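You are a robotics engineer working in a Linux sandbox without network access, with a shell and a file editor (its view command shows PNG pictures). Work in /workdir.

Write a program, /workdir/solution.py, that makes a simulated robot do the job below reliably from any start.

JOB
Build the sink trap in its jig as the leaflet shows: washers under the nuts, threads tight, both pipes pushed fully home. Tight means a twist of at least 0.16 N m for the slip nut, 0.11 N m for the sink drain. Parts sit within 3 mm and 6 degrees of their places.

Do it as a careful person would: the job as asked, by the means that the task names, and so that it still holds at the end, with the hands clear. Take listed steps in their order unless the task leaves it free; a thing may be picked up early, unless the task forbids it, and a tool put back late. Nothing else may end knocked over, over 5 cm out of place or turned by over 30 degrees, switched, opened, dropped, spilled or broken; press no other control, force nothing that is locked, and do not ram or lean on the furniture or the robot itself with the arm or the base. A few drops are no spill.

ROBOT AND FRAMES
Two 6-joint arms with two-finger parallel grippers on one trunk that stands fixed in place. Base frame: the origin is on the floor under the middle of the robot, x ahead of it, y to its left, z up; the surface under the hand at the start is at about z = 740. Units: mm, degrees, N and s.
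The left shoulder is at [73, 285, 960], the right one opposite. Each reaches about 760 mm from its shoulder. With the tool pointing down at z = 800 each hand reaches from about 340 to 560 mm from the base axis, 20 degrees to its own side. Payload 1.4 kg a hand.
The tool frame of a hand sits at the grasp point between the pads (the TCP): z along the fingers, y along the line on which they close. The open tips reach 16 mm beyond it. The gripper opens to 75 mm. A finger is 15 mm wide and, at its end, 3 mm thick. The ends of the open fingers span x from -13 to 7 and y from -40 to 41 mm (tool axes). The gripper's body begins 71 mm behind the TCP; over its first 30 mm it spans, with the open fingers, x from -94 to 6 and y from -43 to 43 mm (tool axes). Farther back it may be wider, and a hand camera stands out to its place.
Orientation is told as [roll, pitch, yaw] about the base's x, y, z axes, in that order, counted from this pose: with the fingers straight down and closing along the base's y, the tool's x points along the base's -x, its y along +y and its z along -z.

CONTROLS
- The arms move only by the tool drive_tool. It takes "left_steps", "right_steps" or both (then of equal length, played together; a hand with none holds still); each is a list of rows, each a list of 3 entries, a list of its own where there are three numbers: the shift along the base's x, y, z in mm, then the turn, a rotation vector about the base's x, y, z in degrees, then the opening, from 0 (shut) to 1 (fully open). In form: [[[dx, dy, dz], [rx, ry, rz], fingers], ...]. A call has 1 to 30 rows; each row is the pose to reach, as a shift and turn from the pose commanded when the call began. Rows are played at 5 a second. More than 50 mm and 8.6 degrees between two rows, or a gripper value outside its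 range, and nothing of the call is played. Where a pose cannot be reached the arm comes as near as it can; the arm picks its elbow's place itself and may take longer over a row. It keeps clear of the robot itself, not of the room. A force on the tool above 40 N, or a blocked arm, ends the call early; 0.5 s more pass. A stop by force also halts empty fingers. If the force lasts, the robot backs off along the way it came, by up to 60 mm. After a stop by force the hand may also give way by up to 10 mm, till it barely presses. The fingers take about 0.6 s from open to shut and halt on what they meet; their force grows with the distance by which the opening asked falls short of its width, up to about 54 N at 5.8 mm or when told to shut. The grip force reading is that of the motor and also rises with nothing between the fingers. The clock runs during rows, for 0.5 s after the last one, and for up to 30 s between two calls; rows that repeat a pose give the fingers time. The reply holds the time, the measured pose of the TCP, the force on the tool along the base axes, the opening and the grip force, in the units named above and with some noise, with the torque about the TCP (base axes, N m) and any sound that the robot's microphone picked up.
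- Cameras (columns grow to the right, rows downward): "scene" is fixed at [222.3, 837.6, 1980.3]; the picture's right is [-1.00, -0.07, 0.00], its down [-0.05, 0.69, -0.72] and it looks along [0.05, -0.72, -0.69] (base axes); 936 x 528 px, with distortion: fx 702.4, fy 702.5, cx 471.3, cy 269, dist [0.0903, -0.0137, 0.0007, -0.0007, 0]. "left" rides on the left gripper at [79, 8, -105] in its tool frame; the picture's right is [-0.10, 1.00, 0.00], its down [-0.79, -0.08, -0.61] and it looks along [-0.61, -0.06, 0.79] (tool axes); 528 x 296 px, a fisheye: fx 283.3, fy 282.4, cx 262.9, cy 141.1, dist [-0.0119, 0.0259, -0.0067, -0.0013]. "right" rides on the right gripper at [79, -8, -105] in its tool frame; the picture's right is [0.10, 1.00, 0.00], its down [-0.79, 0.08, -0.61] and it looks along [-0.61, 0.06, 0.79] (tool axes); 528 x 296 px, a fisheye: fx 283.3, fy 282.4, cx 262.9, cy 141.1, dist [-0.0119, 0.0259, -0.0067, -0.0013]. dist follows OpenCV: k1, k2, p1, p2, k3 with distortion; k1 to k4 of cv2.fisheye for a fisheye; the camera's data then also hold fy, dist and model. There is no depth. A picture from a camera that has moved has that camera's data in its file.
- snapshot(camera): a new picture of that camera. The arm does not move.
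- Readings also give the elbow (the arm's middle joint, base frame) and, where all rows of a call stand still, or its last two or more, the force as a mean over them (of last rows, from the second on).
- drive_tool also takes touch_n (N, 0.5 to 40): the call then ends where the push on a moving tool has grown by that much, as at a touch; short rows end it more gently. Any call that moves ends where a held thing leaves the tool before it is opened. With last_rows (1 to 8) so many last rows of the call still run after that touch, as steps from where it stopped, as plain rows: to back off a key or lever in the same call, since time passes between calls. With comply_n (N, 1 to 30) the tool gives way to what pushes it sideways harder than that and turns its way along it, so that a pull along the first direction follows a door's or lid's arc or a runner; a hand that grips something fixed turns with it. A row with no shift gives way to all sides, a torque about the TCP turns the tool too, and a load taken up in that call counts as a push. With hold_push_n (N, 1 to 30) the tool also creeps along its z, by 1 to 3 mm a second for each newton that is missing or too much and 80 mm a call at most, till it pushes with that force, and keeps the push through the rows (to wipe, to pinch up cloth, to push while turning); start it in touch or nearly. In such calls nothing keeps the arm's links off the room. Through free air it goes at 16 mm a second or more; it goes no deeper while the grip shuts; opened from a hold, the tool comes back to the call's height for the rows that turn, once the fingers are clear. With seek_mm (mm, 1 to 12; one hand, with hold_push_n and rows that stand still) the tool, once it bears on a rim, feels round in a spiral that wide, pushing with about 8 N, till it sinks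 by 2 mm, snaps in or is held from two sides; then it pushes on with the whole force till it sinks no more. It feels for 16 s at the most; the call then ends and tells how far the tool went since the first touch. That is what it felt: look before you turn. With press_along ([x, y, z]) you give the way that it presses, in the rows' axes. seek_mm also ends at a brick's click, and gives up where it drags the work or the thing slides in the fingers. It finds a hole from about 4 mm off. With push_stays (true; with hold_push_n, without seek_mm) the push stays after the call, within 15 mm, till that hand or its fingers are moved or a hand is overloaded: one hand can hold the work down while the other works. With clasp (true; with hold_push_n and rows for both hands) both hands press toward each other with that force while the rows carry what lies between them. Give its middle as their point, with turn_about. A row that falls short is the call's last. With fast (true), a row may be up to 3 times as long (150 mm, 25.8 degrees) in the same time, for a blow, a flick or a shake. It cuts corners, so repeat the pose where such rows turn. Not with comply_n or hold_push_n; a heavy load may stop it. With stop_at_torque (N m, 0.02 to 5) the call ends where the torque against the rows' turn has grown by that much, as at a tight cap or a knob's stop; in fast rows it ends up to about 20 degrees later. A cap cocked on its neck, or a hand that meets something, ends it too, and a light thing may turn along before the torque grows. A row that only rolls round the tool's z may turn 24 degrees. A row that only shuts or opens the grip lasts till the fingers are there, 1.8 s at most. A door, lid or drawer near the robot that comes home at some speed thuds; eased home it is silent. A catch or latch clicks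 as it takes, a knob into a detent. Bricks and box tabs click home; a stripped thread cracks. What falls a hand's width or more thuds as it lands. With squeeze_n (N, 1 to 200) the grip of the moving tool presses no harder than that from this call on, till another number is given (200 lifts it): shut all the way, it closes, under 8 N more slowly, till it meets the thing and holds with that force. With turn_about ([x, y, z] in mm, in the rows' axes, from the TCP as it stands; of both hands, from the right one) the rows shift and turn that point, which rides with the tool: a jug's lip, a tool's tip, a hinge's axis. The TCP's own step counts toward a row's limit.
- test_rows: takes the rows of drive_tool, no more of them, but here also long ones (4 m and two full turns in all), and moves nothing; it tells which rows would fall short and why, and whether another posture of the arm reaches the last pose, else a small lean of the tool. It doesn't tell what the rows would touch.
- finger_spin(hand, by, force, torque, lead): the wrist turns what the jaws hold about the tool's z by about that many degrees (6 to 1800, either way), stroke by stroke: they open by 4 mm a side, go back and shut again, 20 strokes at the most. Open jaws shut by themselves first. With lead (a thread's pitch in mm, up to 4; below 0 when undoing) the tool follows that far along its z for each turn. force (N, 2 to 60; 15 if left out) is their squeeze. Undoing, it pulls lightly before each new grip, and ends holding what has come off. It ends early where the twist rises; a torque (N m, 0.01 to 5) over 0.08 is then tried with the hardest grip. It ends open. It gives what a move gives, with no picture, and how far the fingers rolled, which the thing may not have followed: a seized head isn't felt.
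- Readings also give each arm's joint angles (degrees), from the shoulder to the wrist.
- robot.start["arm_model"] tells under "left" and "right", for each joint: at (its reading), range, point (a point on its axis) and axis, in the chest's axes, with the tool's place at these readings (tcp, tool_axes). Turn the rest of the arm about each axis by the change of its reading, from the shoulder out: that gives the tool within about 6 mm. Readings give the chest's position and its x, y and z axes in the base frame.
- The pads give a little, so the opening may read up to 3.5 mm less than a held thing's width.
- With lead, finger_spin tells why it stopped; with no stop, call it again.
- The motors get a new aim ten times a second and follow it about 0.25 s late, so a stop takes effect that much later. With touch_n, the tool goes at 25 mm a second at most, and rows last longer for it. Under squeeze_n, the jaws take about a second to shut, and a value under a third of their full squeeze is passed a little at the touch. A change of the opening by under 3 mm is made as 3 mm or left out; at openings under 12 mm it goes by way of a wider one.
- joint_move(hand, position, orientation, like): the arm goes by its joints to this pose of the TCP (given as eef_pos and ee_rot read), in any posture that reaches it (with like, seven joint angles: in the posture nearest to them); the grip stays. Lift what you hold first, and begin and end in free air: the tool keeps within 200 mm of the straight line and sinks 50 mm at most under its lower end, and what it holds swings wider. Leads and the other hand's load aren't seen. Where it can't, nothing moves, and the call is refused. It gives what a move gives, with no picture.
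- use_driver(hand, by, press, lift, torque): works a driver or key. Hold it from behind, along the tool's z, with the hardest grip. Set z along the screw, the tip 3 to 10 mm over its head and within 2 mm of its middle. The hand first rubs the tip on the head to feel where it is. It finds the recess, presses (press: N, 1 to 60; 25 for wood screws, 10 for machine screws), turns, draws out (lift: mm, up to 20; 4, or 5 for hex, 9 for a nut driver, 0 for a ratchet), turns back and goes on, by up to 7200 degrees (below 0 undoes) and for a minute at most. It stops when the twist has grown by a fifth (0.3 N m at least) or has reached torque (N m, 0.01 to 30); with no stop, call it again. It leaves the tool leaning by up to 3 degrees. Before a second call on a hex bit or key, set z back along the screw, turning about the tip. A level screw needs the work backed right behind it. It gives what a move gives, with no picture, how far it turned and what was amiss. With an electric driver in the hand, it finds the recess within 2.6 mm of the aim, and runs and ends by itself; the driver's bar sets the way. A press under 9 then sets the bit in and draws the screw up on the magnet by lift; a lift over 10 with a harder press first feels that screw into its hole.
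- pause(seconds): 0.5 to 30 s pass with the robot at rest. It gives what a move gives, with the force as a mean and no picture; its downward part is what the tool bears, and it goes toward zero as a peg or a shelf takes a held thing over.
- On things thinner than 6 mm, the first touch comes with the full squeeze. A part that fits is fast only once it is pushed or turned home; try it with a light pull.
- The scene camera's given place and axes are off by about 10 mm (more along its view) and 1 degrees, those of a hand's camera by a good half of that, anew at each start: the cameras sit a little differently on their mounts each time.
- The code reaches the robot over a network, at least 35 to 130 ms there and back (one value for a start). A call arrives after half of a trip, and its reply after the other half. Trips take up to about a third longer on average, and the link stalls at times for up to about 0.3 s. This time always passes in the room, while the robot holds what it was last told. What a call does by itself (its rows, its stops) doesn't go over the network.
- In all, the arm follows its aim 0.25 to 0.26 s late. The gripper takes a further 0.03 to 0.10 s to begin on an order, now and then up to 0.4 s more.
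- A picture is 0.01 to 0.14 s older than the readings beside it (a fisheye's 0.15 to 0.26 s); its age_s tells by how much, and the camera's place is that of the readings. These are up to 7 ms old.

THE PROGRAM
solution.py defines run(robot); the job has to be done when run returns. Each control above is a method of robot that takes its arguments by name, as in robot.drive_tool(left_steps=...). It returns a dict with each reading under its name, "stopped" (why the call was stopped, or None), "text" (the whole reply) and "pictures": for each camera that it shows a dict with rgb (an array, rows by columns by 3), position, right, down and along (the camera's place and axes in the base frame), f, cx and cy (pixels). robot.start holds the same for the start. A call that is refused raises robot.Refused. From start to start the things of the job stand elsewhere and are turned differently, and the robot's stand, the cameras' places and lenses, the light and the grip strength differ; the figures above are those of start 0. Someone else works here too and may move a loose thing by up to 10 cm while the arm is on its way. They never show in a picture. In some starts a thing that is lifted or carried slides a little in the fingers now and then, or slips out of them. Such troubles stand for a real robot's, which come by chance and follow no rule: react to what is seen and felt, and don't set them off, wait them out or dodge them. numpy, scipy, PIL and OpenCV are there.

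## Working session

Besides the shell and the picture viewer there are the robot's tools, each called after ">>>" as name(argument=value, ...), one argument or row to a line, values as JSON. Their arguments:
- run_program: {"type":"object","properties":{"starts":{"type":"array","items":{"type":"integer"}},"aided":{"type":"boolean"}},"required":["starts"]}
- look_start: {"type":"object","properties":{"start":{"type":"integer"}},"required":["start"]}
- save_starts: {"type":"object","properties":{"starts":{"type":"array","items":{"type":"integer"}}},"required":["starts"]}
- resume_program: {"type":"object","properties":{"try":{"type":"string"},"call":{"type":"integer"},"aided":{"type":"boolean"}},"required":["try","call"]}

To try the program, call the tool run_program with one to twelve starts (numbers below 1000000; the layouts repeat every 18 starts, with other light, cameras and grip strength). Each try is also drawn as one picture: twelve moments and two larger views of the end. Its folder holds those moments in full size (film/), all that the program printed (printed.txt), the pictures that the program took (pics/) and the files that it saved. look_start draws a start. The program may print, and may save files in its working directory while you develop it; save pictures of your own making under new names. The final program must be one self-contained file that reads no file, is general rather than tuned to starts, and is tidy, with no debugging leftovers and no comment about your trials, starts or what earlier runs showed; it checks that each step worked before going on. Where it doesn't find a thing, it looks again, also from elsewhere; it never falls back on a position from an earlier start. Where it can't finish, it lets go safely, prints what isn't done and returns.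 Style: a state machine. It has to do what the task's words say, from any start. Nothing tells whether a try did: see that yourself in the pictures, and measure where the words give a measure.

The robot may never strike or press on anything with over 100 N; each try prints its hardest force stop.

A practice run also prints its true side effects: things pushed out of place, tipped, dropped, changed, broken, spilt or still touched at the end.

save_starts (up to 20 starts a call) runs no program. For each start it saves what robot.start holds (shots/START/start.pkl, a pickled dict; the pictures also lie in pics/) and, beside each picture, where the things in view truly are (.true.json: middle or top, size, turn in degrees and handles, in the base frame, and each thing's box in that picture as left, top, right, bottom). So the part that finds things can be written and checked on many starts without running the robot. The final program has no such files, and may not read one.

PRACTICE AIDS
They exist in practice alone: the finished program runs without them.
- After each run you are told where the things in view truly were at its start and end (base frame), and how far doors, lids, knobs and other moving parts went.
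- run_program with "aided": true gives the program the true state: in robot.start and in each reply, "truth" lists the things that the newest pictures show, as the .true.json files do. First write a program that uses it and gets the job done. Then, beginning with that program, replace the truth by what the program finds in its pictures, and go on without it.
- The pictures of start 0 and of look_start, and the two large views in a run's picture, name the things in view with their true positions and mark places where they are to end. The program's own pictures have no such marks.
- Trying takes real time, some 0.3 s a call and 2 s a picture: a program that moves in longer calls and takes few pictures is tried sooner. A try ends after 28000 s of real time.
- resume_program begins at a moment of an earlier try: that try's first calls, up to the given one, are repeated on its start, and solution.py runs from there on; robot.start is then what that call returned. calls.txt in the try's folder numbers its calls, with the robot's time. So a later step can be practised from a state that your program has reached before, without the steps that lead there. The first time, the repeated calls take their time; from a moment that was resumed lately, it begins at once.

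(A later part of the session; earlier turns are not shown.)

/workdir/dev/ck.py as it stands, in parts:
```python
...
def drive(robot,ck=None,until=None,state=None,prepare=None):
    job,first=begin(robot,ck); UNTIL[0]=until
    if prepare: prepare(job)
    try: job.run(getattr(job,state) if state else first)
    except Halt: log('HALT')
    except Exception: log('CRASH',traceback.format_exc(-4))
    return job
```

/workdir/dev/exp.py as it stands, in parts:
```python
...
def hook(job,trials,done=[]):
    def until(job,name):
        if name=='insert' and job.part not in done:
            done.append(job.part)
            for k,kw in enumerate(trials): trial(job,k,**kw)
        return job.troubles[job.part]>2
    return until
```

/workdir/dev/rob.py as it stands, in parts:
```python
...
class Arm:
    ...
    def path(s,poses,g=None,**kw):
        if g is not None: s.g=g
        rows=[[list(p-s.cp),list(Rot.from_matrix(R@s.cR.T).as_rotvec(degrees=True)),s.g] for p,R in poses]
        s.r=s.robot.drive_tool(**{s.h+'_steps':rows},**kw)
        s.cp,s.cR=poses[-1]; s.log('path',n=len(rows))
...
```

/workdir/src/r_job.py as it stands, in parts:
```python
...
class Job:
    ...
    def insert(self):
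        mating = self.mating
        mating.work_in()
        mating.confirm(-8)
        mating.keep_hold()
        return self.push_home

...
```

```bash
cd /workdir; cat src/q_mate.py
```

```text
# ---------------------------------------------------------------- fitting a part

def wrist_lever(arm, q):
    """How far, horizontally, the fingertips are from the wrist."""
    frames = arm.links.frames(q)
    return np.linalg.norm((frames[-1] - frames[3])[..., :2, 3], axis=-1)


class Mating:
    """A hand that brings the part in it to its place. Depths count along the way in, and are zero at home."""

    def __init__(self, bench, part, move):
        self.bench, self.part, self.move, self.arm = bench, part, move, move.arm
        self.like = move.tool @ inv(move.grip)
        self.gauge, self.near = Gauge(bench, self.arm, part.base), False
        self.aside, self.slant = np.zeros(3), IDENTITY

    def home(self):
        return likeness(self.part, self.part.goal(), self.like)

    def way(self):
        return self.home()[:3, :3] @ self.part.way

    def pose(self):
        return self.arm.tool() @ self.arm.hold

    def mouth(self):
        return apply(self.pose(), self.part.mouth)

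    def offset(self):
        """The part's depth, how far it is off to the side, and its tilt."""
        off, way = self.mouth() - apply(self.home(), self.part.mouth) - self.aside, self.way()
        return off @ way, norm(np.cross(off, way)), angle_between(self.pose()[:3, :3] @ self.part.way, way)

    def tool_at(self, depth):
        """The tool's pose with the part at a depth, set aside and slanted as is wanted at present."""
        home = self.home()
        return shift(depth * self.way() + self.aside) @ about(apply(home, self.part.mouth), self.slant) @ home @ inv(self.arm.hold)

    def aim(self, across, along):
        part = self.part
        return Aim(apply(self.arm.hold, part.mouth), self.way(), across, along, tilt=1.5, spin=8.0 if part.is_round else 1.5)

    def hover(self, depth, across, along):
        return self.arm.settle(self.tool_at(depth), self.aim(across, along))

    def advance(self, depth, force=0.0, step=2.5, across=0.5, along=0.7, patience=2):
        """Work the part in by taps till it is at a depth or goes no farther. Returns the depth reached."""
        arm, aim, idle = self.arm, self.aim(across, along), 0
        deepest = here = self.offset()[0]
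        while here < depth - 0.5 and idle < patience:
            miss, point = aim.miss(arm.tool(), self.tool_at(min(depth + along, here + step)))
            stopped = arm.tap(arm.best_change(miss, point, aim.weights), arm.load_for(point, force * self.way()), free=False)
            checked(stopped, 'fitting the ' + self.part.name)
            here = self.offset()[0]
            idle, deepest = 0 if here > deepest + 0.4 else idle + 1, max(deepest, here)
            note('mate', self, 'advance %.0f' % force)
        return here

    def look(self, touched=False):
        support = self.gauge.look(touched)
        note('mate', self, 'look')
        if is_empty(self.arm) or support[self.part] < 0.3:
            raise Trouble('the %s has slipped' % self.part.name)

    def bring(self):
        bench, arm = self.bench, self.arm
        bench.park(arm.other)
        bench.go(arm, arm.links.joints(self.tool_at(-self.part.run)))
        self.near, arm.heard = True, ''
        self.look()

    def line_up(self, across, short=3.0):
        """Bring the part to just short of where it goes in."""
        if self.offset()[0] < -self.part.entry - short - 6:
            self.hover(-self.part.entry - short - 4, 1.2, 2.5)
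            self.look()
        for _ in range(3):
            self.hover(-self.part.entry - short, across, 1.8)
            self.look()
            if self.offset()[1] < 1.4 * across:
                break

    def enter(self, across, least):
        """Get the part `least` mm into its opening. Whenever it lands on the rim, try a little to one side."""
        inside = least - self.part.entry
        sideways = unit(np.cross(self.way(), self.mouth() - (self.arm.tool() @ self.arm.seat)[:3, 3]))
        for ahead, beside in ((0, 0), (0, 0), (1, 0), (-1, 0), (0, 0.7), (0, -0.7), (1.8, 0), (-1.8, 0), (1, 0.7), (-1, -0.7), (1, -0.7), (-1, 0.7)):
            self.aside = ahead * np.cross(self.way(), sideways) + beside * sideways
            self.line_up(across)
            for along in (2.0, 1.0):
                self.advance(inside + 1.5, step=4.0, across=across, along=along)
                self.look(True)
                if self.offset()[0] > inside:
                    return
                if self.offset()[1] > 1.6 * across:
                    break
        raise Trouble('the %s does not go in' % self.part.name)

    def work_in(self):
        """Get a pipe through nut and washer, which leave it less play than the camera can make out.

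        It is set down leaning outward, so that one edge dips into the nut, and is then rubbed outward till that edge
        meets the wall of the hole. Under its push the bend rolls outward to its stop, and stays there.
        """
        arm, bend, side = self.arm, self.part.base, np.sign(self.part.place[0, 3])
        outward, sideways = side * bend.goal()[:3, 0], side * bend.goal()[:3, 1]
        self.aside, self.slant = -2.5 * outward, turn((ROLL + 5 - side * bend.deviation()[4]) * sideways)
        self.line_up(1.0, 6.0)
        self.advance(3 - self.part.entry, step=4.0, across=1.0, along=1.5)
        self.look(True)
        self.aside, depth, idle = np.zeros(3), self.offset()[0], 0
        while depth < -5 and idle < 5:
            self.slant = turn(np.interp(depth, (-32, -26, -20), (5, 2.5, -1.5)) * sideways)
            rolled = about(apply(bend.pose, bend.pivot), turn((ROLL - side * bend.deviation()[4]) * sideways))
            rubs = (0, 2, 4, 4, 0) if idle == 0 else (-2, -3, -3, 2, 4, 4, 0)
            forces = [(3 + idle * 0.7) * self.way() + (depth < -21 or idle > 0) * rub * outward for rub in rubs]
            checked(arm.shake(rolled @ self.tool_at(depth + 8), self.mouth(), forces), 'fitting the ' + self.part.name)
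            self.look(True)
            depth, idle = self.offset()[0], 0 if self.offset()[0] > depth + 2 else idle + 1
        self.slant = IDENTITY

    def confirm(self, depth):
        self.look(True)
        if self.offset()[0] < depth:
            raise Trouble('the %s sticks on its way in' % self.part.name)

    def back_out(self):
        if self.near and self.arm.held is self.part:
            self.arm.glide(shift(min(-self.part.run - self.offset()[0], 0) * self.way()) @ self.arm.tool(), pace=6)

    def keep_hold(self):
        """Count the part as standing in the trap, with the hand still on it."""
        self.arm.relax()
        self.part.mark(True, spun(shift(self.offset()[0] * self.way()) @ self.home(), self.pose()))
        self.arm.held = None

    def release(self):
        """Let go, and watch where the part comes to rest."""
        arm, part = self.arm, self.part
        arm.relax()
        part.mark(True, self.pose())
        arm.grip(self.move.opening)
        arm.held = None
        gauge = Gauge(self.bench, arm, part, DROPPED)
        for distance in (15.0, BACK_OFF - 15.0):
            checked(arm.glide(drawn_back(arm.tool(), distance)), 'leaving the ' + part.name)
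            support = gauge.look()[part]
        note('released', self, support)


class Grasp:
    """A hand at a part that is already in the trap. Spins are degrees about the part's axis, counted from `grip`."""
    PLAY = 13.0
    TIGHT = 0.28  # N m, as read with the friction of the joints

    def __init__(self, bench, part, arm, grip, width, stroke=0.0):
        self.bench, self.part, self.arm, self.grip, self.width, self.stroke = bench, part, arm, grip, width, stroke
        self.bend, self.gauge = bench.parts[0], Gauge(bench, arm, part)

    @classmethod
    def best(cls, bench, part, strokes=(0,)):
        """The grasp with which a hand can most easily bear down on the part, and turn it by one of the strokes."""
        options, pads = [], apply(part.grips, [PAD])[:, 0]
        for arm in bench.arms:
            obstacles = bench.obstacles(arm, part, as_parked=True)
            Q = arm.links.joints(part.pose @ part.spins @ part.grips[:, None])
            costs = posture_cost(Q, 8) + 0.02 * travel(arm.q, Q) + 0.15 * wrist_lever(arm, Q) + bench.distaste(arm, Q)
            costs += (part.grip_costs + 2 * np.hypot(pads[:, 0], pads[:, 1]))[:, None]
            for g in np.flatnonzero(np.isfinite(costs).any(1)):
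                reached = np.isfinite(costs[g])
                room = gaps(arm_balls(arm, Q[g, reached], hand_balls(arm.side, part.widths[g] + cls.PLAY)), obstacles)
                costs[g, reached] += np.where(room > 2.0, 4 * np.maximum(7 - room, 0), np.inf)
            for stroke in strokes:
                worst = np.max([np.roll(costs, k, 1) for k in range(stroke // 10 + 1)], 0) + 3000 / max(stroke, 10)
                g, s = np.unravel_index(np.argmin(worst), worst.shape)
                options.append((worst[g, s], arm, part.spins[s] @ part.grips[g], part.widths[g], stroke))
        cost, *grasp = min(options, key=lambda option: option[0])
        note('log', 'grasp', cost, grasp[0].name, angle_between((part.pose @ grasp[1])[:3, 2], -UP), *grasp[2:])
        if np.isinf(cost):
            raise Trouble('there is no room to take hold of the ' + part.name)
        return cls(bench, part, *grasp)

    def tool_at(self, spin=0.0):
        return self.part.pose @ rot_z(spin) @ self.grip

    def swing_to(self, spin, force=None):
        checked(self.arm.glide(self.tool_at(spin), 16.0, inv(self.grip)[:3, 3], force), 'turning the ' + self.part.name)

    def come(self):
        """Bring the open hand round the part: straight, if it is close by and nothing is in the way."""
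        bench, arm = self.bench, self.arm
        for hand in bench.arms:
            if self.part.distance(apply(hand.tool(), [PAD]))[0] < 35:
                hand.grip(min(hand.opening + self.PLAY, FULL_OPENING))
                way = arm.links.joints(np.array([blend(hand.tool(), self.tool_at(), share) for share in np.linspace(0.2, 1, 8)]))
                balls = arm_balls(arm, way, hand_balls(arm.side, self.width + self.PLAY))
                if hand is arm and joint_margin(way).min() > 2 and gaps(balls, bench.obstacles(arm)).min() > 1.0:
                    return
                checked(hand.glide(drawn_back(hand.tool())), 'leaving the ' + self.part.name)
        bench.park(arm.other)
        stand_off(bench, Move('hold', arm, self.tool_at(), opening=self.width + self.PLAY))
        self.gauge.look(True)
        checked(arm.glide(drawn_back(self.tool_at(), 20)), 'reaching for the ' + self.part.name)
        arm.settle(drawn_back(self.tool_at(), 20), Aim(PAD, arm.tool()[:3, 2], across=2.5, along=4.0, tilt=3.0))
        self.gauge.look()

    def take_hold(self, squeeze):
        arm = self.arm
        arm.grip(self.width + self.PLAY)
        self.swing_to(0.0)
        if self.gauge.look(True)[self.part] < 0.3:
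            raise Trouble('the %s is not to be seen between the fingers' % self.part.name)
        arm.settle(self.tool_at(), Aim(PAD, across=2.5, along=2.0, tilt=3.0, spin=10.0 if self.part.is_round else 2.0), tries=5)
        arm.grip(0.0, squeeze)
        if not max(self.width - 7, 1.5) < arm.opening < self.width + 4:
            raise Trouble('the fingers did not close on the ' + self.part.name)

    def turn(self, stroke):
        """Make one stroke down the thread, with a squeeze under which the fingers slip on a tight part.

        Returns whether the part has resisted like a tight one.
        """
        self.take_hold(17.0)
        for spin in np.linspace(0, -stroke, (stroke + 49) // 50 + 1)[1:]:
            self.swing_to(spin, -2.5 * UP)
            resisted = self.arm.torque[2] > self.TIGHT
            note('log', 'stroke', spin, 'depth', self.part.misfit()[0], 'twist', self.arm.torque[2], 'w', self.arm.opening)
            if resisted:
                break
        self.arm.relax()
        return resisted

    def watch_roll(self):
        """The bend rolls in the jig when the hand moves what is fixed to it; work out how far it has."""
        centre, axis = apply(self.bend.pose, self.bend.pivot), self.bench.jig.pose[:3, 1]
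        was, now = (np.cross(apply(tool, PAD) - centre, axis) for tool in (self.tool_at(), self.arm.tool()))
        self.bend.pose = about(centre, swing(was, now)) @ self.bend.pose
        self.look()

    def look(self):
        """Look at the part while the fingers are shut on it."""
        self.gauge.look(True)
        self.grip = inv(self.part.pose) @ self.arm.tool()

    def align(self):
        """Turn the part about its axis till it points the right way."""
        arm, part = self.arm, self.part
        for _ in range(5):
            spin = as_nudge(inv(part.place) @ part.local)[5]
            note('log', 'spin', spin)
            if abs(spin) < 0.8:
                break
            arm.settle(self.tool_at(-spin), Aim(inv(self.grip)[:3, 3], across=1.0, along=2.0, tilt=2.0, spin=0.6), tries=4)
            part.pose = spun(part.pose, arm.tool() @ inv(self.grip))
            self.watch_roll()

    def push(self):
        """Push the part down ever harder, the hardest pushes only briefly. Returns whether it has snapped home."""
        arm, part = self.arm, self.part
        for force in np.arange(4.0, 41.0, 4.0):
            snapped = any('snap' in hand.heard for hand in self.bench.arms)
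            command = arm.pressing(apply(part.pose, 15 * UP), -force * part.pose[:3, 2])
            if arm.can_keep(command):
                arm.play(np.linspace(arm.command, command, 4)[1:])
            elif not snapped:
                arm.play([command, command, arm.command], rest=0)
            note('log', 'push', force, arm.can_keep(command), arm.force.round(0), arm.torque, part.misfit()[0], difference(self.tool_at(), arm.tool()).round(1))
            if snapped:
                break
            if force in (8.0, 16.0):
                self.watch_roll()
        arm.relax(rows=5)
        if any('snap' in hand.heard for hand in self.bench.arms):
            part.make_fast()
        self.watch_roll()
        return part.fast

    def straighten(self):
        """Stand the trap upright in the jig."""
        arm, bend = self.arm, self.bend
        for _ in range(4):
            lean = turn_vector(swing(bend.pose[:3, 2], bend.goal()[:3, 2]))
            roll = lean @ self.bench.jig.pose[:3, 1]
            note('log', 'roll', roll, norm(lean))
            if abs(roll) < 0.7:
                break
            goal = about(apply(bend.pose, bend.pivot), turn(lean)) @ arm.tool()
            arm.settle(goal, Aim(PAD, across=1.0, along=1.0, tilt=2.0), tries=5)
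            self.watch_roll()

    def slide(self, distance):
        """Move the part along its way in."""
        arm, way = self.arm, self.part.pose[:3, :3] @ self.part.way
        before = apply(arm.tool(), PAD)
        arm.settle(shift(distance * way) @ arm.tool(), Aim(PAD, way, across=1.0, along=0.5, tilt=2.0))
        self.part.pose = shift((apply(arm.tool(), PAD) - before) @ way * way) @ self.part.pose

    def take_out(self):
        """Count the part as being in the hand again, and draw it out of the trap."""
        arm, part = self.arm, self.part
        away = -(part.run + part.misfit()[0]) * part.goal()[:3, :3] @ part.way
        part.mark(False, part.pose)
        arm.held, arm.hold, arm.width = part, inv(arm.tool()) @ part.pose, self.width
        checked(arm.glide(shift(away) @ arm.tool(), pace=6), 'taking out the ' + part.name)

    def let_go(self):
        self.arm.grip(self.width + self.PLAY)
        checked(self.arm.glide(drawn_back(self.arm.tool())), 'leaving the ' + self.part.name)
        self.gauge.look(True)


def take_grasp(bench, part, squeeze):
    grasp = Grasp.best(bench, part)
    grasp.come()
    grasp.take_hold(squeeze)
    grasp.look()
    return grasp


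def watch(bench, part, doubt):
    """Look at a fitted part from two sides. Returns whether it was to be seen."""
    eyes, seen, local = [], 0, part.local
    for _ in range(4):
        arm = bench.aim_at(part.middle, eyes, square_to=part.pose[:3, 2] * (part.how == SLID_ON))
        if arm is not None:
            eyes.append((arm.tool() @ arm.seat)[:3, 3])
            if Gauge(bench, arm, part, doubt * 0.6 ** seen).look()[part] > 0.45:
                seen, local = seen + 1, part.local
            note('watched', part, seen)
            part.local = local
        if seen == 2:
            break
    return seen > 0
```

```bash
cd /workdir; cat > solution.py <<'E'
import sys; sys.path.insert(0,'/workdir/dev')
from exp import *
def run(robot):
    u=hook(None,[dict(err=0,tilt=0,press=False),dict(press=False),dict(press=False),dict(),dict(),dict(err=2.5,press=False)])
    drive(robot,('059_start23',633),state='plan',until=lambda j,s:u(j,s) or (s=='plan' and j.part.how==SLID_ON))
E
ls runs | tail -15; ls runs/059_start23/ck_6*; cat src/r_job.py; cat src/f_arm.py
```

```text
055_start3
056_start3
057_start3
058_start3
059_start18
059_start19
059_start20
059_start21
059_start22
059_start23
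059_start24
059_start25
059_start26
060_start21
061_start23
runs/059_start23/ck_610_handle.pkl
runs/059_start23/ck_610_plan.pkl
runs/059_start23/ck_618_handle.pkl
runs/059_start23/ck_618_plan.pkl
runs/059_start23/ck_633_bring.pkl
runs/059_start23/ck_633_plan.pkl
runs/059_start23/ck_637_insert.pkl
runs/059_start23/ck_67_take_stock.pkl


# ---------------------------------------------------------------- the job, as a state machine

class Job:
    """Each state is a method that returns the next state. Trouble in any of them leads to `recover`."""
    PATIENCE = 9

    def __init__(self, robot):
        self.bench = Bench(robot)
        self.part = self.mating = self.move = self.trouble = None
        self.aside, self.thread_known, self.inspections = False, False, 0
        self.troubles, self.cleared = collections.Counter(), []

    def run(self, state):
        while state:
            note('state', self, state)
            try:
                state = state()
            except Trouble as trouble:
                note('log', 'TROUBLE', trouble)
                self.trouble = trouble
                self.troubles[self.part] += 1
                state = self.recover if self.troubles[self.part] < self.PATIENCE else self.give_up

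    # -- finding things

    def survey(self):
        """Find the jig, and by it how the arms and their cameras truly stand."""
        bench = self.bench
        for arm in sorted(bench.arms, key=lambda arm: abs(arm.tool()[1, 3])):
            arm.jump(PARKED)
        bench.pictures += bench.sweep(Arm.look, offset=-7.0 * (self.troubles[None] % 3))
        bench.find_jig()
        for arm in bench.arms:
            bench.study_jig(arm)
        bench.recalibrate()
        for picture in bench.pictures:
            bench.label(picture)
        return self.take_stock

    def take_stock(self):
        bench = self.bench
        bench.take_stock(bench.calibrated_pictures())
        bench.pictures = []
        if bench.missing():
            bench.take_stock(bench.sweep(bench.look, offset=-10.0))
        note('stock', bench)
        return self.choose

    def search(self):
        """Look for the part where it was last seen, and all over the table."""
        bench, part = self.bench, self.part
        pictures = [] if part.last_seen is None else bench.look_at(part.last_seen, 3, near=250.0)
        bench.take_stock(pictures + bench.sweep(bench.look, offset=bench.chance.uniform(-15, 5)))
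        note('stock', bench)
        if part.pose is None:
            raise Trouble('the %s was not found' % part.name)
        self.thread_known &= part.shape is not TAILPIECE
        return self.plan

    def look_for_thread(self):
        find_thread(self.bench, self.part)
        self.thread_known = True
        return self.plan

    # -- getting a part to the trap

    def choose(self):
        """Turn to the next part of the leaflet, or to one that lies in its way."""
        bench = self.bench
        due = next((part for part in bench.parts if not part.done), None)
        if due is None:
            return self.inspect
        crowding = [part for part in bench.crowding() if part is not due and part not in self.cleared]
        self.part, self.aside, bench.shunned = (crowding + [due])[0], bool(crowding), []
        return self.examine if self.part.fitted else self.plan

    def plan(self):
        bench, part = self.bench, self.part
        if part.pose is None:
            return self.search
        if part.shape is TAILPIECE and not (self.thread_known or self.aside or bench.holder(part)):
            return self.look_for_thread
        moves = Route(bench, part, self.aside).plan()
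        note('plan', part, moves)
        if not moves:
            return self.make_room
        self.move = moves[0]
        return self.bring if self.move.kind == 'place' else self.handle

    def make_room(self):
        """There is no way to handle the part. See whether there would be with a neighbour out of the way."""
        bench, part = self.bench, self.part
        if self.aside and not bench.holder(part):
            self.cleared.append(part)
            return self.choose
        if bench.holder(part):
            set_down(bench, bench.holder(part))
        for other in [] if part.pose is None else bench.neighbours(part):
            if self.troubles[other] < 3 and Route(bench, part, ignoring=[other]).plan() and Route(bench, other, aside=True).plan():
                self.part, self.aside = other, True
                return self.plan
        raise Lost(part)

    def handle(self):
        {'pick': pick, 'pass': hand_over, 'put': put}[self.move.kind](self.bench, self.part, self.move)
        if self.aside and self.move.kind == 'put':
            self.cleared.append(self.part)
            return self.choose
        return self.plan

    def bring(self):
        self.mating = Mating(self.bench, self.part, self.move)
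        self.mating.bring()
        return {CRADLED: self.cradle, DROPPED_IN: self.drop_in, SCREWED_ON: self.set_on_thread, PUSHED_IN: self.insert,
                SLID_ON: self.slide_on}[self.part.how]

    # -- fitting it

    def cradle(self):
        mating = self.mating
        mating.line_up(1.0)
        for depth in (-30, -5):
            checked(mating.arm.glide(mating.tool_at(depth)), 'lowering the ' + self.part.name)
        for force in (0, 6):
            mating.advance(3, force, across=1.0)
        mating.confirm(-4)
        mating.release()
        return self.examine

    def drop_in(self):
        mating = self.mating
        mating.enter(0.5, min(0.73 * self.part.entry, 5))
        mating.advance(0.5, 0.5)
        mating.release()
        return self.examine

    def set_on_thread(self):
        mating = self.mating
        mating.enter(0.5, self.part.entry - 8.6)
        for force in (0, 4):
            mating.advance(0, force)
        mating.confirm(-9)
        mating.keep_hold()
        return self.tighten

    def tighten(self):
        bench, part = self.bench, self.part
        grasp, resisted = Grasp.best(bench, part, strokes=(30, 50, 70, 90, 120, 150)), []
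        grasp.come()
        while len(resisted) < 1700 / grasp.stroke + 2 and sum(resisted[-4:]) < 2:
            resisted.append(grasp.turn(25 if any(resisted[-2:]) else grasp.stroke))
        grasp.let_go()
        if sum(resisted[-4:]) == 2 and part.misfit()[0] > -2.5:
            part.make_fast()
        elif part.misfit()[0] < -4:
            return self.take_out
        else:
            raise Trouble('the %s does not get tight' % part.name)
        return self.examine

    def insert(self):
        mating = self.mating
        mating.work_in()
        mating.confirm(-8)
        mating.keep_hold()
        return self.push_home

    def push_home(self):
        grasp = take_grasp(self.bench, self.part, 200.0)
        if not self.part.is_round:
            grasp.align()
        if not grasp.push():
            raise Trouble('the %s does not go home' % self.part.name)
        grasp.straighten()
        grasp.let_go()
        return self.examine

    def slide_on(self):
        mating = self.mating
        mating.enter(0.5, 3.5)
        for depth in (-15, -1):
            mating.advance(depth, patience=3)
            mating.look(True)
        mating.confirm(-18)
        mating.release()
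        return self.examine

    # -- checking it and setting it right

    def examine(self):
        """Look at the fitted part, and decide what it still needs."""
        part = self.part
        self.mating = None
        if not part.fast and not watch(self.bench, part, DROPPED):
            part.lose(part.middle)
            raise Trouble('the %s is not in the trap' % part.name)
        along, across, angle = part.misfit()
        note('examined', part)
        if part.how == SLID_ON and abs(along) > 1.2:
            return self.shift_flange
        if part.how == SCREWED_ON and not part.fast:
            return self.tighten
        if part.how == PUSHED_IN and not part.fast:
            return self.push_home
        if part.how in (CRADLED, DROPPED_IN) and (abs(along) > 2.7 or across > 2.7 or angle > 5.5 + 1.5 * (part.how == CRADLED)):
            return self.take_out
        part.done = True
        return self.choose

    def shift_flange(self):
        self.troubles[self.part] += 1
        grasp = take_grasp(self.bench, self.part, 10.0)
        grasp.slide(-self.part.misfit()[0])
        grasp.let_go()
        return self.examine if self.troubles[self.part] < self.PATIENCE else self.give_up

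    def take_out(self):
        take_grasp(self.bench, self.part, self.part.squeeze).take_out()
        raise Trouble('the %s did not sit right' % self.part.name)

    def inspect(self):
        """Look at the whole trap, and stand it upright if it leans."""
        bend = self.part = self.bench.parts[0]
        watch(self.bench, bend, bend.play)
        note('examined', bend)
        self.inspections += 1
        return self.stand_upright if abs(as_nudge(inv(bend.place) @ bend.local)[4]) > 1.8 and self.inspections < 4 else self.finish

    def stand_upright(self):
        grasp = take_grasp(self.bench, self.bench.parts[5], 20.0)
        grasp.straighten()
        grasp.let_go()
        return self.inspect

    # -- when things go wrong, and the end

    def recover(self):
        """Get the hands clear and see what they still hold."""
        bench, part = self.bench, self.part
        for arm in bench.arms:
            if travel(arm.joints(), PARKED) > 60:
                bench.shunned.append((arm, arm.joints()))
                arm.relax()
            if arm.held and is_empty(arm):
                arm.held = part.lose(apply(arm.tool(), PAD))
        if self.mating:
            self.mating, mating = None, self.mating
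            mating.back_out()
        for arm in sorted(bench.arms, key=lambda arm: arm.held is not None):
            retreat(bench, arm)
        for arm in bench.arms:
            if arm.held and not sees_hold(bench, arm):
                set_down(bench, arm)
        if part is None:
            return self.take_stock if bench.jig.pose is not None else self.survey
        if isinstance(self.trouble, Lost) and part.pose is not None and not bench.holder(part):
            part.lose(part.middle)
        return self.choose if part.done else self.examine if part.fitted else self.plan

    def give_up(self):
        for arm in self.bench.arms:
            for step in (arm.relax, lambda: retreat(self.bench, arm), lambda: arm.held and set_down(self.bench, arm)):
                with contextlib.suppress(Trouble):
                    step()
        print('Gave up: %s.' % self.trouble)
        return self.finish

    def finish(self):
        for arm in self.bench.arms:
            with contextlib.suppress(Trouble):
                self.bench.park(arm)
        left = [part.name for part in self.bench.parts if not part.done]
        print('Not done: %s.' % ', '.join(left) if left else 'The trap is built.')


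def run(robot):
    job = Job(robot)
    job.run(job.survey)


# ---------------------------------------------------------------- moving an arm

HOME = np.array([0.0, -12.0, 97.0, 70.0, 90.0, 0.0])
JOINT_SETS = np.array([[(k >> j) & 1 for j in range(6)] for k in range(64)], float)


class Trouble(Exception):
    """A step did not work out; the message says how."""


class Arm:
    """One arm. Its joints stick within a dead band round their command, so it is commanded joint by joint."""
    JERK = np.array([0.12, 0.18, 0.28, 0.18, 0.1, 0.1])
    PULL = np.array([0.35, 0.4, 0.3, 0.3, 0.28, 0.32])
    SHAKE = np.array([[0, 1, -1, 0, 1, 0], [1, 0, 0, 1, 0, 1], [0, -1, 1, 0, -1, 0], [-1, 0, 0, -1, 0, -1]])

    def __init__(self, robot, name, arms):
        self.robot, self.name, self.arms = robot, name, arms
        self.side = 1 if name == 'right' else -1
        self.links = Kinematics(self.side)
        self.errors, self.drift = np.zeros(len(ARM_ERROR_SPREAD)), np.zeros(6)
        self.seat = nominal_seat(self.side)
        self.fingers, self.squeeze = 1.0, 200.0
        self.held, self.hold, self.width = None, IDENTITY, 0.0
        self.bias, self.more_band, self.more_tap = np.array([0, 0.07, -0.2, 0, 0, 0]), np.zeros(6), np.zeros((2, 6))
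        self.heard = ''
        self.read(robot.start)
        self.lose_step()

    @property
    def other(self):
        return next(arm for arm in self.arms if arm is not self)

    def read(self, reply):
        told = shift(reply[self.name + '_eef_pos'])
        told[:3, :3] = Rotation.from_euler('xyz', reply[self.name + '_ee_rot'], degrees=True).as_matrix()
        q, noise = np.delete(np.array(reply[self.name + '_joint angles'], float), 2), np.repeat([0.05, 0.03], 3)
        miss, J = difference(self.links.tool(q), told @ TOOL_DOWN) / noise, self.links.jacobian(q, told[:3, 3]) / noise[:, None]
        self.q = q + np.linalg.solve(J.T @ J + np.eye(6) / 0.03 ** 2, J.T @ miss)
        self.opening = float(reply[self.name + '_gripper_width'])
        self.force, self.torque = (np.array(reply[self.name + key], float) for key in ('_contact_force', '_torque'))

    def call(self, control, **arguments):
        try:
            reply = getattr(self.robot, control)(**arguments)
        except self.robot.Refused as refusal:
            raise Trouble('the robot refused a move (%s)' % refusal)
        for arm in self.arms:
            arm.read(reply)
            if reply['stopped']:
                arm.lose_step()
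        self.heard += str(reply.get('heard') or '')
        return reply

    def lose_step(self):
        """After a stop the robot takes the measured pose for the command, which is then known only roughly."""
        self.command, self.in_step, self.way = self.q, False, np.zeros(6)

    # -- where the hand is

    def true_joints(self, q, lead=0.0):
        return q + self.drift + arm_bends(self.errors, self.links.gravity(q), lead)

    def joints(self):
        """How the joints truly stand now."""
        return self.true_joints(self.q, self.command - self.q)

    def tool(self):
        return self.links.tool(self.joints())

    def readings_for(self, q):
        """The readings at which the joints truly stand at q."""
        return 2 * q - self.true_joints(q, self.balance(q))

    def look(self):
        picture = HandPicture(self.robot.snapshot(camera=self.name)['pictures'][self.name], self)
        picture.place()
        return picture

    # -- commands

    def band(self, q):
        """How far the command runs ahead of joints that move."""
        return np.array([0.18, 0.13 * max(self.links.gravity(q)[1], 4.0), 0.9, 0.72, 0.68, 0.55]) + self.more_band

    def balance(self, q):
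        """The lead of the command that just bears the arm and what it holds."""
        if self.held is None:
            return self.bias
        return self.bias + self.load_for(apply(self.links.tool(q) @ self.hold, self.held.shape.middle), self.held.weight * UP, q=q)

    def load_for(self, point, force, torque=(0, 0, 0), q=None):
        """The further lead with which the tool exerts a force (N) at a point, and a torque (N m)."""
        J = self.links.jacobian(self.q if q is None else q, point)
        return (np.degrees(np.asarray(force) @ J[:3]) / 1000 + np.asarray(torque) @ J[3:]) / STIFFNESS

    def learn_lag(self, slid):
        """Learn from joints that have just slid through free air."""
        surprise = slid * (self.command - self.q - self.balance(self.q) - self.way * self.band(self.q))
        note('lag', self, slid)
        if self.in_step:
            self.bias = self.bias + 0.15 * np.clip(surprise, -0.8, 0.8)
            self.more_band = np.clip(self.more_band + 0.1 * self.way * np.clip(surprise, -0.8, 0.8), -0.4, 0.8)
        self.in_step &= norm(surprise) < 2.2

    def row_count(self, a, b):
        """How many rows it takes at least to go from one set of joint angles to another."""
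        probe = self.links.tool(np.linspace(a, b, 9))
        steps = as_nudge(inv(probe[:-1]) @ probe[1:])
        return 8 * max(np.linalg.norm(steps[:, :3], axis=1).max() / 42, np.linalg.norm(steps[:, 3:], axis=1).max() / 7.8,
                       np.abs(b - a).max() / 80)

    def rows_to(self, commands):
        rows = [self.command]
        for command in np.clip(commands, JOINT_LOW, JOINT_HIGH):
            rows += list(np.linspace(rows[-1], command, int(self.row_count(rows[-1], command)) + 2)[1:])
        return rows[1:]

    def eased(self, a, b):
        """The way from a to b, begun and ended gently, so that the arm does not swing."""
        count = self.row_count(a, b)
        speeds = np.sin(np.linspace(0, np.pi, int(1.15 * count + 2.2 * np.sqrt(count)) + 4)[1:-1]) ** 1.5
        speeds = np.minimum(speeds, 0.8 if count > 8 else 1.0)
        return list(a + np.outer(np.cumsum(speeds) / speeds.sum(), b - a))

    def play(self, commands, rest=1, **options):
        """Run through joint commands. Returns why the robot stopped early, or None."""
        rows = self.rows_to(list(commands) + [commands[-1]] * rest)
        while rows:
            batch, rows = rows[:30], rows[30:]
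            origin = self.links.tool(self.command)
            steps = [difference(origin, T) for T in self.links.tool(np.array(batch))]
            steps = [[step[:3].tolist(), step[3:].tolist(), self.fingers] for step in steps]
            reply = self.call('drive_tool', squeeze_n=self.squeeze, **{self.name + '_steps': steps}, **options)
            self.command = batch[-1]
            stopped = reply['stopped'] or next((key for key in reply if 'out of reach' in key), None)
            if stopped:
                self.lose_step()
                return stopped
        return None

    def jump(self, q):
        """Go by the robot's own joint move, after which the command is known exactly."""
        T = self.links.tool(q)
        angles = Rotation.from_matrix((T @ TOOL_DOWN)[:3, :3]).as_euler('xyz', degrees=True)
        reply = self.call('joint_move', hand=self.name, position=T[:3, 3].tolist(), orientation=angles.tolist(),
                          like=np.insert(q, 2, 0.0).tolist())
        if not reply['stopped']:
            self.command, self.in_step, self.way = np.array(q, float), True, np.zeros(6)

    def follow(self, path, rest=1, load=None, **options):
        """Take the joints along a path, leading each one by its lag, and by load(q) if that is given."""
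        commands, here, command, way = [], self.q, self.command, self.way
        for q in path:
            moving = np.abs(q - here) > 0.15
            way, here = np.where(moving, np.sign(q - here), way), np.where(moving, q, here)
            lead = self.balance(q) + way * self.band(q)
            command = np.where(moving, q + lead, command) if load is None else here + lead + load(q)
            commands.append(command)
        self.way = way
        return self.play(commands, rest, **options)

    def glide(self, goal, pace=10.0, point=(0, 0, 0), force=None, **options):
        """Take a point of the tool in a straight line to where it is at the pose `goal`, by `pace` mm a row at most."""
        def load(q):
            return self.load_for(apply(self.links.tool(q), point), force, q=q)

        start, goal = self.tool() @ shift(point), goal @ shift(point)
        way = difference(start, goal)
        count = int(1.5 * max(norm(way[:3]), 2 * norm(way[3:])) / pace) + 2
        poses = np.array([displaced(start, way * share) for share in (1 - np.cos(np.linspace(0, np.pi, count + 1)[1:])) / 2])
        path = self.links.joints(poses @ inv(shift(point))) - self.joints() + self.readings_for(self.joints())
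        if joint_margin(path).min() < -1.5:
            raise Trouble('the %s arm cannot reach that far' % self.name)
        return self.follow(path, load=None if force is None else load, **options)

    def least_pull(self, way):
        """The short pull, in these directions, that only just stirs the joints."""
        return way * (1.4 * self.band(self.q) + self.PULL + self.more_tap[(way > 0).astype(int), range(6)])

    def shake(self, goal, point, forces):
        """Draw the tool toward a pose while tapping all joints to and fro, so that none sticks and the hand yields like a spring.

        There is one round of taps for each of the forces, which the tool is to exert at a point.
        """
        path = np.linspace(self.joints(), self.links.joints(goal), len(forces) + 1)[1:]
        if joint_margin(path).min() < -1.5:
            raise Trouble('the %s arm cannot reach that far' % self.name)
        levels = [self.readings_for(q) + self.balance(q) + self.load_for(point, force) for q, force in zip(path, forces)]
        self.way = np.zeros(6)
        return self.play([level + self.least_pull(way) for level in levels for way in self.SHAKE] + levels[-1:], rest=0)

    def tap(self, change, load=0.0, free=True):
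        """Move joints a little by a short pull, after which none is left on the verge of slipping."""
        before, way, size = self.joints(), np.sign(change), np.abs(change)
        side, level = (way > 0).astype(int), self.readings_for(before) + self.balance(self.q) + load
        stopped = self.play([level + self.least_pull(way) + change + 0.4 * way * (1 - np.exp(-size / 0.7)), level + change], rest=0)
        moved = way * (self.joints() - before)
        lesson = np.where(moved < 0.06, 0.1 + 0.4 * np.minimum(size, 0.6), 0.35 * np.clip(size - moved, -0.8, 0.5))
        self.more_tap[side, range(6)] = np.clip(self.more_tap[side, range(6)] + free * np.abs(way) * lesson, -1.2, 1.5)
        self.way = np.zeros(6)
        note('tap', self, change, self.joints() - before)
        return stopped

    def best_change(self, miss, point, weights):
        """The joint changes expected to leave the least weighted miss, given that a joint that moves also jerks."""
        A, b = weights @ self.links.jacobian(self.joints(), point), weights @ miss
        B, noise = A * JOINT_SETS[:, None], np.sum(A * A, 0)
        changes = np.linalg.solve(B.swapaxes(1, 2) @ B + np.diag(0.02 + 0.02 * noise), (b @ B)[..., None])[..., 0] * JOINT_SETS
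        left = np.sum((changes @ A.T - b) ** 2, 1) + (0.6 * self.JERK ** 2 * JOINT_SETS + 0.05 * changes ** 2) @ noise
        return changes[np.argmin(left)]

    def settle(self, goal, aim, tries=8):
        """Bring the tool to a pose as closely as the aim asks. Returns the weighted miss that is left."""
        for attempt in range(tries + 1):
            miss, point = aim.miss(self.tool(), goal)
            left = norm(aim.weights @ miss)
            if left < 1.0 or attempt == tries:
                break
            change = self.best_change(miss, point, aim.weights)
            if not change.any():
                break
            far = attempt < 3 and left > 3 and np.abs(self.links.joints(goal) - self.joints()).max() > 4.5
            if self.glide(goal, pace=4, point=aim.point) if far else self.tap(change):
                raise Trouble('the %s hand ran into something' % self.name)
        return left

    def pressing(self, point, force):
        """The command with which the tool, where it stands, exerts a force at a point."""
        load = self.load_for(point, force)
        return self.q + self.balance(self.q) + load + 0.7 * np.clip(load / 0.5, -1, 1) * self.band(self.q)

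    def can_keep(self, command):
        """Whether the robot lets the arm stay this far behind its command."""
        lead = difference(self.links.tool(self.q), self.links.tool(command))
        return norm(lead[:3]) < 135 and norm(lead[3:]) < 27

    def relax(self, rows=2):
        """Stop pressing."""
        self.way = np.zeros(6)
        return self.play(np.linspace(self.command, self.readings_for(self.joints()) + self.balance(self.q), rows + 1)[1:], rest=0)

    def grip(self, opening=0.0, squeeze=200.0):
        self.fingers, self.squeeze = float(np.clip(opening / FULL_OPENING, 0, 1)), squeeze
        return self.play([self.command], rest=2)


class Aim:
    """How exactly a point of the tool is to be placed: across and along an axis, in tilt and in spin about the axis."""

    def __init__(self, point=(0, 0, 0), axis=UP, across=1.0, along=1.0, tilt=1.5, spin=3.0):
        self.point = np.array(point, float)
        on = np.outer(unit(axis), unit(axis))
        self.weights = np.zeros((6, 6))
        self.weights[:3, :3] = on / along + (np.eye(3) - on) / across
        self.weights[3:, 3:] = on / spin + (np.eye(3) - on) / tilt

    def miss(self, tool, goal):
        here = tool @ shift(self.point)
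        return difference(here, goal @ shift(self.point)), here[:3, 3]


class HandPicture(Picture):
    """A hand camera's picture, with the state of the arm that took it."""

    def __init__(self, data, arm):
        super().__init__(data)
        self.arm, self.q, self.lead, self.opening = arm, arm.q, arm.command - arm.q, arm.opening
        self.whole, self.hues, self.kind, self.other_q = self.free, None, None, arm.other.q

    def place(self):
        """Work out the camera's pose, and which pixels the gripper covers, from the present calibration."""
        self.tool = self.arm.links.tool(self.arm.true_joints(self.q, self.lead))
        self.pose = self.tool @ self.arm.seat
        covered = np.zeros(self.whole.shape, np.uint8)
        for block in hand_blocks(self.arm.side, self.opening):
            for corners in block[ConvexHull(block, qhull_options='QJ').simplices]:
                self.paint(covered, apply(inv(self.arm.seat), corners), 1)
        self.free = self.whole & (cv2.dilate(covered, np.ones((5, 5), np.uint8)) == 0)
```

>>> resume_program(
  try="059_start23",
  call=633,
  aided=true,
)

```text
start 23: the program ran to its end; ended at 2117 s after 473 calls; force stops 0; side effects: tr tail is still touched; picture: runs/062_start23/film.png
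truly, at the start (base frame, mm): trap bend middle [640.0, 215.0, 760.0], turned -91.0 degrees; slip washer middle [440.0, -155.0, 767.0], turned -93.0 degrees; slip washer middle [436.0, -225.0, 767.0], turned -93.0 degrees; wall flange middle [714.0, 398.0, 748.0], turned 102.0 degrees; tailpiece gasket middle [432.0, -295.0, 767.0], turned -93.0 degrees; drain strainer middle [512.0, 24.0, 769.0], turned -24.0 degrees; slip nut middle [503.0, 489.0, 750.0], turned -14.0 degrees; slip nut middle [513.0, 372.0, 750.0], turned 176.0 degrees; chrome tailpiece middle [539.0, -493.0, 756.0], turned 175.0 degrees; wall arm middle [584.0, -411.0, 756.0], turned 0.0 degrees; sink drain middle [391.0, 289.0, 759.0], turned 141.0 degrees; peg board middle [471.0, -232.0, 757.0], turned -93.0 degrees
truly, at the end (base frame, mm): trap bend middle [560.0, 25.0, 817.0], turned -90.0 degrees; slip washer middle [566.0, 72.0, 881.0], turned -86.0 degrees; slip washer middle [477.0, -86.0, 745.0], turned 127.0 degrees; wall flange middle [714.0, 398.0, 748.0], turned 102.0 degrees; tailpiece gasket middle [432.0, -295.0, 767.0], turned -93.0 degrees; drain strainer middle [359.0, -87.0, 757.0], turned -44.0 degrees; slip nut middle [642.0, 103.0, 768.0], turned -164.0 degrees; slip nut middle [513.0, 372.0, 750.0], turned 176.0 degrees; chrome tailpiece middle [566.0, 77.0, 936.0], turned 163.0 degrees; wall arm middle [584.0, -411.0, 756.0], turned 0.0 degrees; sink drain middle [391.0, 289.0, 759.0], turned 141.0 degrees; trap leaflet middle [751.0, -96.0, 873.0], turned -87.0 degrees; peg board middle [471.0, -232.0, 757.0], turned -93.0 degrees
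```

```bash
cd /workdir; cat runs/062_start23/printed.txt | tail; grep -v '^[0-9]* #' runs/062_start23/log.txt | cut -c1-170 | head -150
```

```text
633 STATE plan tailpiece t=1185 cpu=1
633 PLAN tailpiece place l z54 t49 j3=90 o22
633 STATE bring tailpiece t=1185 cpu=1
634 REACH left hand out of reach, approached as far as the arm can row 4 (row 4: the arm would meet the other arm; short by 3.0 mm and 0.0 degrees)
634 TROUBLE the left arm was stopped on its way
634 STATE recover tailpiece t=1187 cpu=2
636 REACH right hand out of reach, approached as far as the arm can row 1 (row 1: the arm would meet the other arm; short by 32.0 mm and 4.0 degrees)
637 STATE plan tailpiece t=1191 cpu=2
637 STATE search tailpiece t=1191 cpu=2
679 still there peg board 0.97
679 still there wall arm 0.92
679 still there wall flange 0.91
679 still there gasket 0.96
679 still there sink drain 0.93
679 still there strainer 0.92
728 STOCK board:481,-234,747/0 tailp:549,-491,755/90 arm:598,-412,755/90 flang:718,408,748/0 gaske:447,-291,756/0 drain:393,295,759/0 strai:361,-83,756/0
728 STATE plan tailpiece t=1376 cpu=9
728 STATE look_for_thread tailpiece t=1376 cpu=9
730 thread 0.66 1.76
732 thread 0.85 3.9
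732 STATE plan tailpiece t=1386 cpu=10
732 PLAN tailpiece pick r z71 t22 j3=81 o22 | put r z72 t22 j3=93 o22 | pick l z54 t37 j3=83 o22 | place l z55 t50 j3=92 o22
732 STATE handle tailpiece t=1386 cpu=14
736   spotted tailpiece 0.71 [ 1.8 -0.1 -1.9  0.   0.7  0.2]
743   reached 0.95 [ 0.8 -0.4  1.4  0.4  0.2 -0.1]
744   closed 31.1 32 56.8
746 STATE plan tailpiece t=1407 cpu=15
746 PLAN tailpiece put r z72 t22 j3=93 o22 | pick l z54 t37 j3=83 o22 | place l z55 t50 j3=92 o22
746 STATE handle tailpiece t=1407 cpu=17
755 STATE plan tailpiece t=1431 cpu=18
755 PLAN tailpiece pick l z54 t37 j3=83 o22 | place l z55 t50 j3=92 o22
755 STATE handle tailpiece t=1431 cpu=19
761   spotted tailpiece 0.0 [0. 0. 0. 0. 0. 0.]
761 TROUBLE the tailpiece is not where it should be
761 STATE recover tailpiece t=1452 cpu=19
763 STATE plan tailpiece t=1455 cpu=19
763 STATE search tailpiece t=1455 cpu=19
801 still there peg board 0.96
801 still there wall arm 0.88
801 still there wall flange 0.91
801 still there gasket 0.96
801 still there sink drain 0.88
801 still there strainer 0.92
853 STOCK board:481,-234,747/0 tailp:268,56,755/90 arm:598,-412,755/90 flang:718,408,748/0 gaske:447,-291,756/0 drain:393,295,759/0 strai:361,-83,756/0
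853 STATE plan tailpiece t=1646 cpu=30
853 STATE look_for_thread tailpiece t=1646 cpu=30
856 thread 0.63 2.61
858 thread 0.75 4.52
858 STATE plan tailpiece t=1666 cpu=31
858 PLAN tailpiece pick l z55 t8 j3=101 o22 | place l z55 t80 j3=121 o22
858 STATE handle tailpiece t=1666 cpu=31
864   spotted tailpiece 0.63 [ 1.4  0.5 -0.1 -2.4 -0.3 -0.4]
885   reached 1.46 [ 0.8 -1.6 -0.   2.4  1.1  0.4]
886   closed 30.7 32 57.1
888 STATE plan tailpiece t=1709 cpu=34
888 PLAN tailpiece place l z54 t83 j3=123 o22
888 STATE bring tailpiece t=1709 cpu=34
892    look depth -53.5 side 2.0 tilt 0.3 F [ 0. -0.  2.] roll 4.1
892 STATE insert tailpiece t=1721 cpu=35
892 TRIAL 0 err [0. 0.] tilt [0. 0.] t=1721
895    look depth -47.2 side 0.4 tilt 13.2 F [ 0. -1. -0.] roll 3.9
897    look depth -43.6 side 0.3 tilt 12.7 F [-1.  0. -1.] roll 3.7
898    advance 0 depth -42.9 side 0.5 tilt 12.7 F [0. 0. 0.] roll 3.7
899    advance 0 depth -38.9 side 0.5 tilt 12.8 F [-0. -0. -1.] roll 3.7
900    advance 0 depth -37.1 side 0.8 tilt 12.7 F [-0.  0.  0.] roll 3.7
901    advance 0 depth -34.5 side 0.9 tilt 13.0 F [-1.  0. -0.] roll 3.7
902    advance 0 depth -31.1 side 1.3 tilt 12.7 F [ 0. -0.  0.] roll 3.7
903    look depth -33.1 side 4.0 tilt 11.1 F [ 0. -0.  0.] roll 2.5
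905    look depth -16.2 side 2.9 tilt 5.3 F [ 4. -2.  0.] roll -3.2
907    look depth -2.3 side 0.4 tilt 3.2 F [ 1. -2.  1.] roll -4.7
907 RESULT 0 depth -2.3 side 0.4 tilt 3.2 t=1744 bend 559 25 817 y-90 t5
910    look depth -48.4 side 3.7 tilt 1.2 F [-1.  0. -3.] roll -4.4
910 TRIAL 1 err [-1.2  0.9] tilt [0.5 1.4] t=1749
914    look depth -43.3 side 2.4 tilt 3.9 F [ 0. -0. -1.] roll -4.1
915    look depth -43.3 side 2.5 tilt 4.0 F [ 0. -0. -1.] roll -4.0
917    look depth -43.4 side 2.1 tilt 4.0 F [-1. -0. -1.] roll -4.0
918    advance 0 depth -41.4 side 1.3 tilt 3.8 F [-0.  1. -0.] roll -4.0
919    advance 0 depth -37.8 side 2.2 tilt 3.7 F [-1.  1. -1.] roll -4.0
920    advance 0 depth -36.4 side 1.9 tilt 3.8 F [-0. -0.  1.] roll -4.0
921    advance 0 depth -36.5 side 2.2 tilt 4.0 F [-0.  1.  1.] roll -4.0
922    advance 0 depth -36.2 side 3.6 tilt 4.0 F [-0. -0.  1.] roll -4.0
923    look depth -37.4 side 8.8 tilt 3.5 F [-0. -0.  1.] roll -3.5
925    look depth -28.8 side 9.0 tilt 5.3 F [0. 1. 3.] roll -2.5
927    look depth -30.7 side 8.9 tilt 4.5 F [0. 1. 3.] roll -3.4
929    look depth -30.2 side 9.3 tilt 4.6 F [1. 2. 3.] roll -3.6
931    look depth -24.1 side 13.0 tilt 6.0 F [1. 0. 4.] roll -1.6
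933    look depth -18.4 side 14.6 tilt 5.6 F [-1.  2.  1.] roll -0.6
935    look depth -22.9 side 11.1 tilt 3.0 F [-2.  2.  3.] roll -4.8
937    look depth -23.2 side 10.2 tilt 2.5 F [-0.  1.  4.] roll -4.7
939    look depth -23.3 side 10.1 tilt 2.0 F [0. 2. 5.] roll -4.8
941    look depth -19.1 side 0.5 tilt 2.5 F [-0.  2.  5.] roll -5.6
943    look depth -20.0 side 2.9 tilt 4.0 F [-2.  1.  2.] roll -6.2
945    look depth -20.3 side 1.8 tilt 4.3 F [-1.  1.  4.] roll -5.9
947    look depth -20.3 side 2.5 tilt 4.3 F [-2.  2.  4.] roll -5.8
949    look depth -20.3 side 1.9 tilt 4.2 F [-3.  2.  6.] roll -5.8
951    look depth -20.2 side 1.8 tilt 3.9 F [-3.  2.  5.] roll -5.9
951 RESULT 1 depth -20.2 side 1.8 tilt 3.9 t=1854 bend 561 25 817 y-90 t5
954    look depth -50.6 side 4.1 tilt 2.5 F [-0.  0. -3.] roll -5.0
954 TRIAL 2 err [-1.4 -0.6] tilt [-0.7 -1.3] t=1859
958    look depth -45.3 side 1.0 tilt 5.7 F [-0.  0. -0.] roll -4.7
967    look depth -42.8 side 1.4 tilt 5.9 F [-0.  1. -1.] roll -4.3
969    look depth -42.8 side 1.5 tilt 5.8 F [-1. -1. -2.] roll -4.3
972    look depth -42.8 side 1.6 tilt 5.6 F [-1.  1. -1.] roll -4.2
973    advance 0 depth -38.0 side 2.1 tilt 5.4 F [-0.  2. -2.] roll -4.2
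974    advance 0 depth -31.7 side 2.4 tilt 5.5 F [-0. -0. -1.] roll -4.2
975    look depth -33.1 side 3.1 tilt 5.2 F [-0. -0. -1.] roll -4.3
977    look depth -16.7 side 12.8 tilt 6.3 F [1. 2. 1.] roll -4.6
979    look depth -18.7 side 10.1 tilt 1.1 F [-1.  2.  4.] roll -3.7
981    look depth -21.5 side 17.2 tilt 2.5 F [0. 2. 5.] roll -3.3
983    look depth -20.8 side 16.1 tilt 1.6 F [-0.  2.  5.] roll -3.0
985    look depth -20.9 side 15.3 tilt 0.5 F [-0.  2.  5.] roll -3.2
987    look depth -21.2 side 15.7 tilt 0.2 F [-0.  1.  6.] roll -3.4
987 RESULT 2 depth -21.2 side 15.7 tilt 0.2 t=1918 bend 560 25 817 y-90 t6
990    look depth -47.7 side 14.6 tilt 1.5 F [-0.  0. -3.] roll -2.8
997    look depth -52.0 side 2.5 tilt 0.2 F [-0.  0.  1.] roll -2.7
997 TRIAL 3 err [1.3 0.7] tilt [-0.8 -1.3] t=1938
1002    look depth -47.1 side 1.8 tilt 8.2 F [-1.  1. -1.] roll -2.3
1004    look depth -43.5 side 0.9 tilt 8.2 F [-2.  1. -0.] roll -2.0
1005    advance 0 depth -41.2 side 1.6 tilt 8.2 F [-1. -0.  0.] roll -2.0
1006    advance 0 depth -36.5 side 1.0 tilt 7.8 F [-1. -0.  0.] roll -2.0
1007    advance 0 depth -34.9 side 3.0 tilt 7.9 F [ 0.  0. -1.] roll -2.0
1008    advance 0 depth -35.1 side 3.0 tilt 7.9 F [0. 0. 0.] roll -2.0
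1009    advance 0 depth -35.1 side 3.1 tilt 7.8 F [-1. -0. -1.] roll -2.0
1010    look depth -33.5 side 0.6 tilt 9.9 F [-1. -0. -1.] roll 0.1
1012    look depth -34.1 side 2.1 tilt 11.2 F [-1.  0.  4.] roll -0.3
1014    look depth -22.7 side 6.2 tilt 7.9 F [-2. -1.  3.] roll -3.0
1016    look depth -23.3 side 5.1 tilt 3.4 F [-3.  1.  3.] roll -4.3
1018    look depth -23.3 side 5.5 tilt 3.1 F [-4.  2.  4.] roll -3.8
1020    look depth -23.0 side 6.3 tilt 2.7 F [-4.  3.  5.] roll -4.0
1022    look depth -22.9 side 6.6 tilt 2.3 F [-4.  2.  6.] roll -4.4
1024    look depth -22.9 side 6.8 tilt 2.3 F [-2.  1.  7.] roll -4.6
1024 RESULT 3 depth -22.9 side 6.8 tilt 2.3 t=1998 bend 561 25 817 y-90 t5
1027    look depth -46.6 side 4.1 tilt 3.7 F [ 1. -0. -3.] roll -2.4
1034    look depth -49.2 side 2.3 tilt 0.7 F [1. 0. 1.] roll -1.6
1034 TRIAL 4 err [ 0.4 -1.4] tilt [-0.2  1.5] t=2018
1037    look depth -45.3 side 1.4 tilt 6.3 F [-1.  0. -1.] roll -1.4
1039    look depth -42.3 side 1.5 tilt 5.9 F [-1.  0.  0.] roll -1.8
1040    look depth -42.2 side 1.7 tilt 5.7 F [-1.  0.  0.] roll -1.9
1043    look depth -44.0 side 1.2 tilt 6.1 F [-0.  0. -1.] roll -1.6
1044    advance 0 depth -41.4 side 2.2 tilt 6.0 F [ 0.  0. -0.] roll -1.6
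1045    advance 0 depth -40.3 side 1.8 tilt 6.0 F [-0.  0. -0.] roll -1.6
1046    advance 0 depth -38.5 side 1.9 tilt 6.2 F [-0. -1. -0.] roll -1.6
1047    advance 0 depth -34.4 side 2.6 tilt 6.1 F [-1.  0. -1.] roll -1.6
1048    look depth -36.3 side 2.0 tilt 7.0 F [-1.  0. -1.] roll -1.4
1050    look depth -21.0 side 5.3 tilt 4.1 F [0. 1. 1.] roll -3.3
1052    look depth -21.4 side 3.8 tilt 0.5 F [-5.  2.  4.] roll -3.1
1054    look depth -21.9 side 3.6 tilt 1.7 F [-3.  2.  5.] roll -3.5
1056    look depth -21.5 side 3.6 tilt 1.5 F [-6.  4.  6.] roll -3.4
1058    look depth -21.6 side 3.8 tilt 1.3 F [-5.  4.  7.] roll -3.3
1060    look depth -21.9 side 3.7 tilt 1.3 F [-5.  2.  8.] roll -3.2
```

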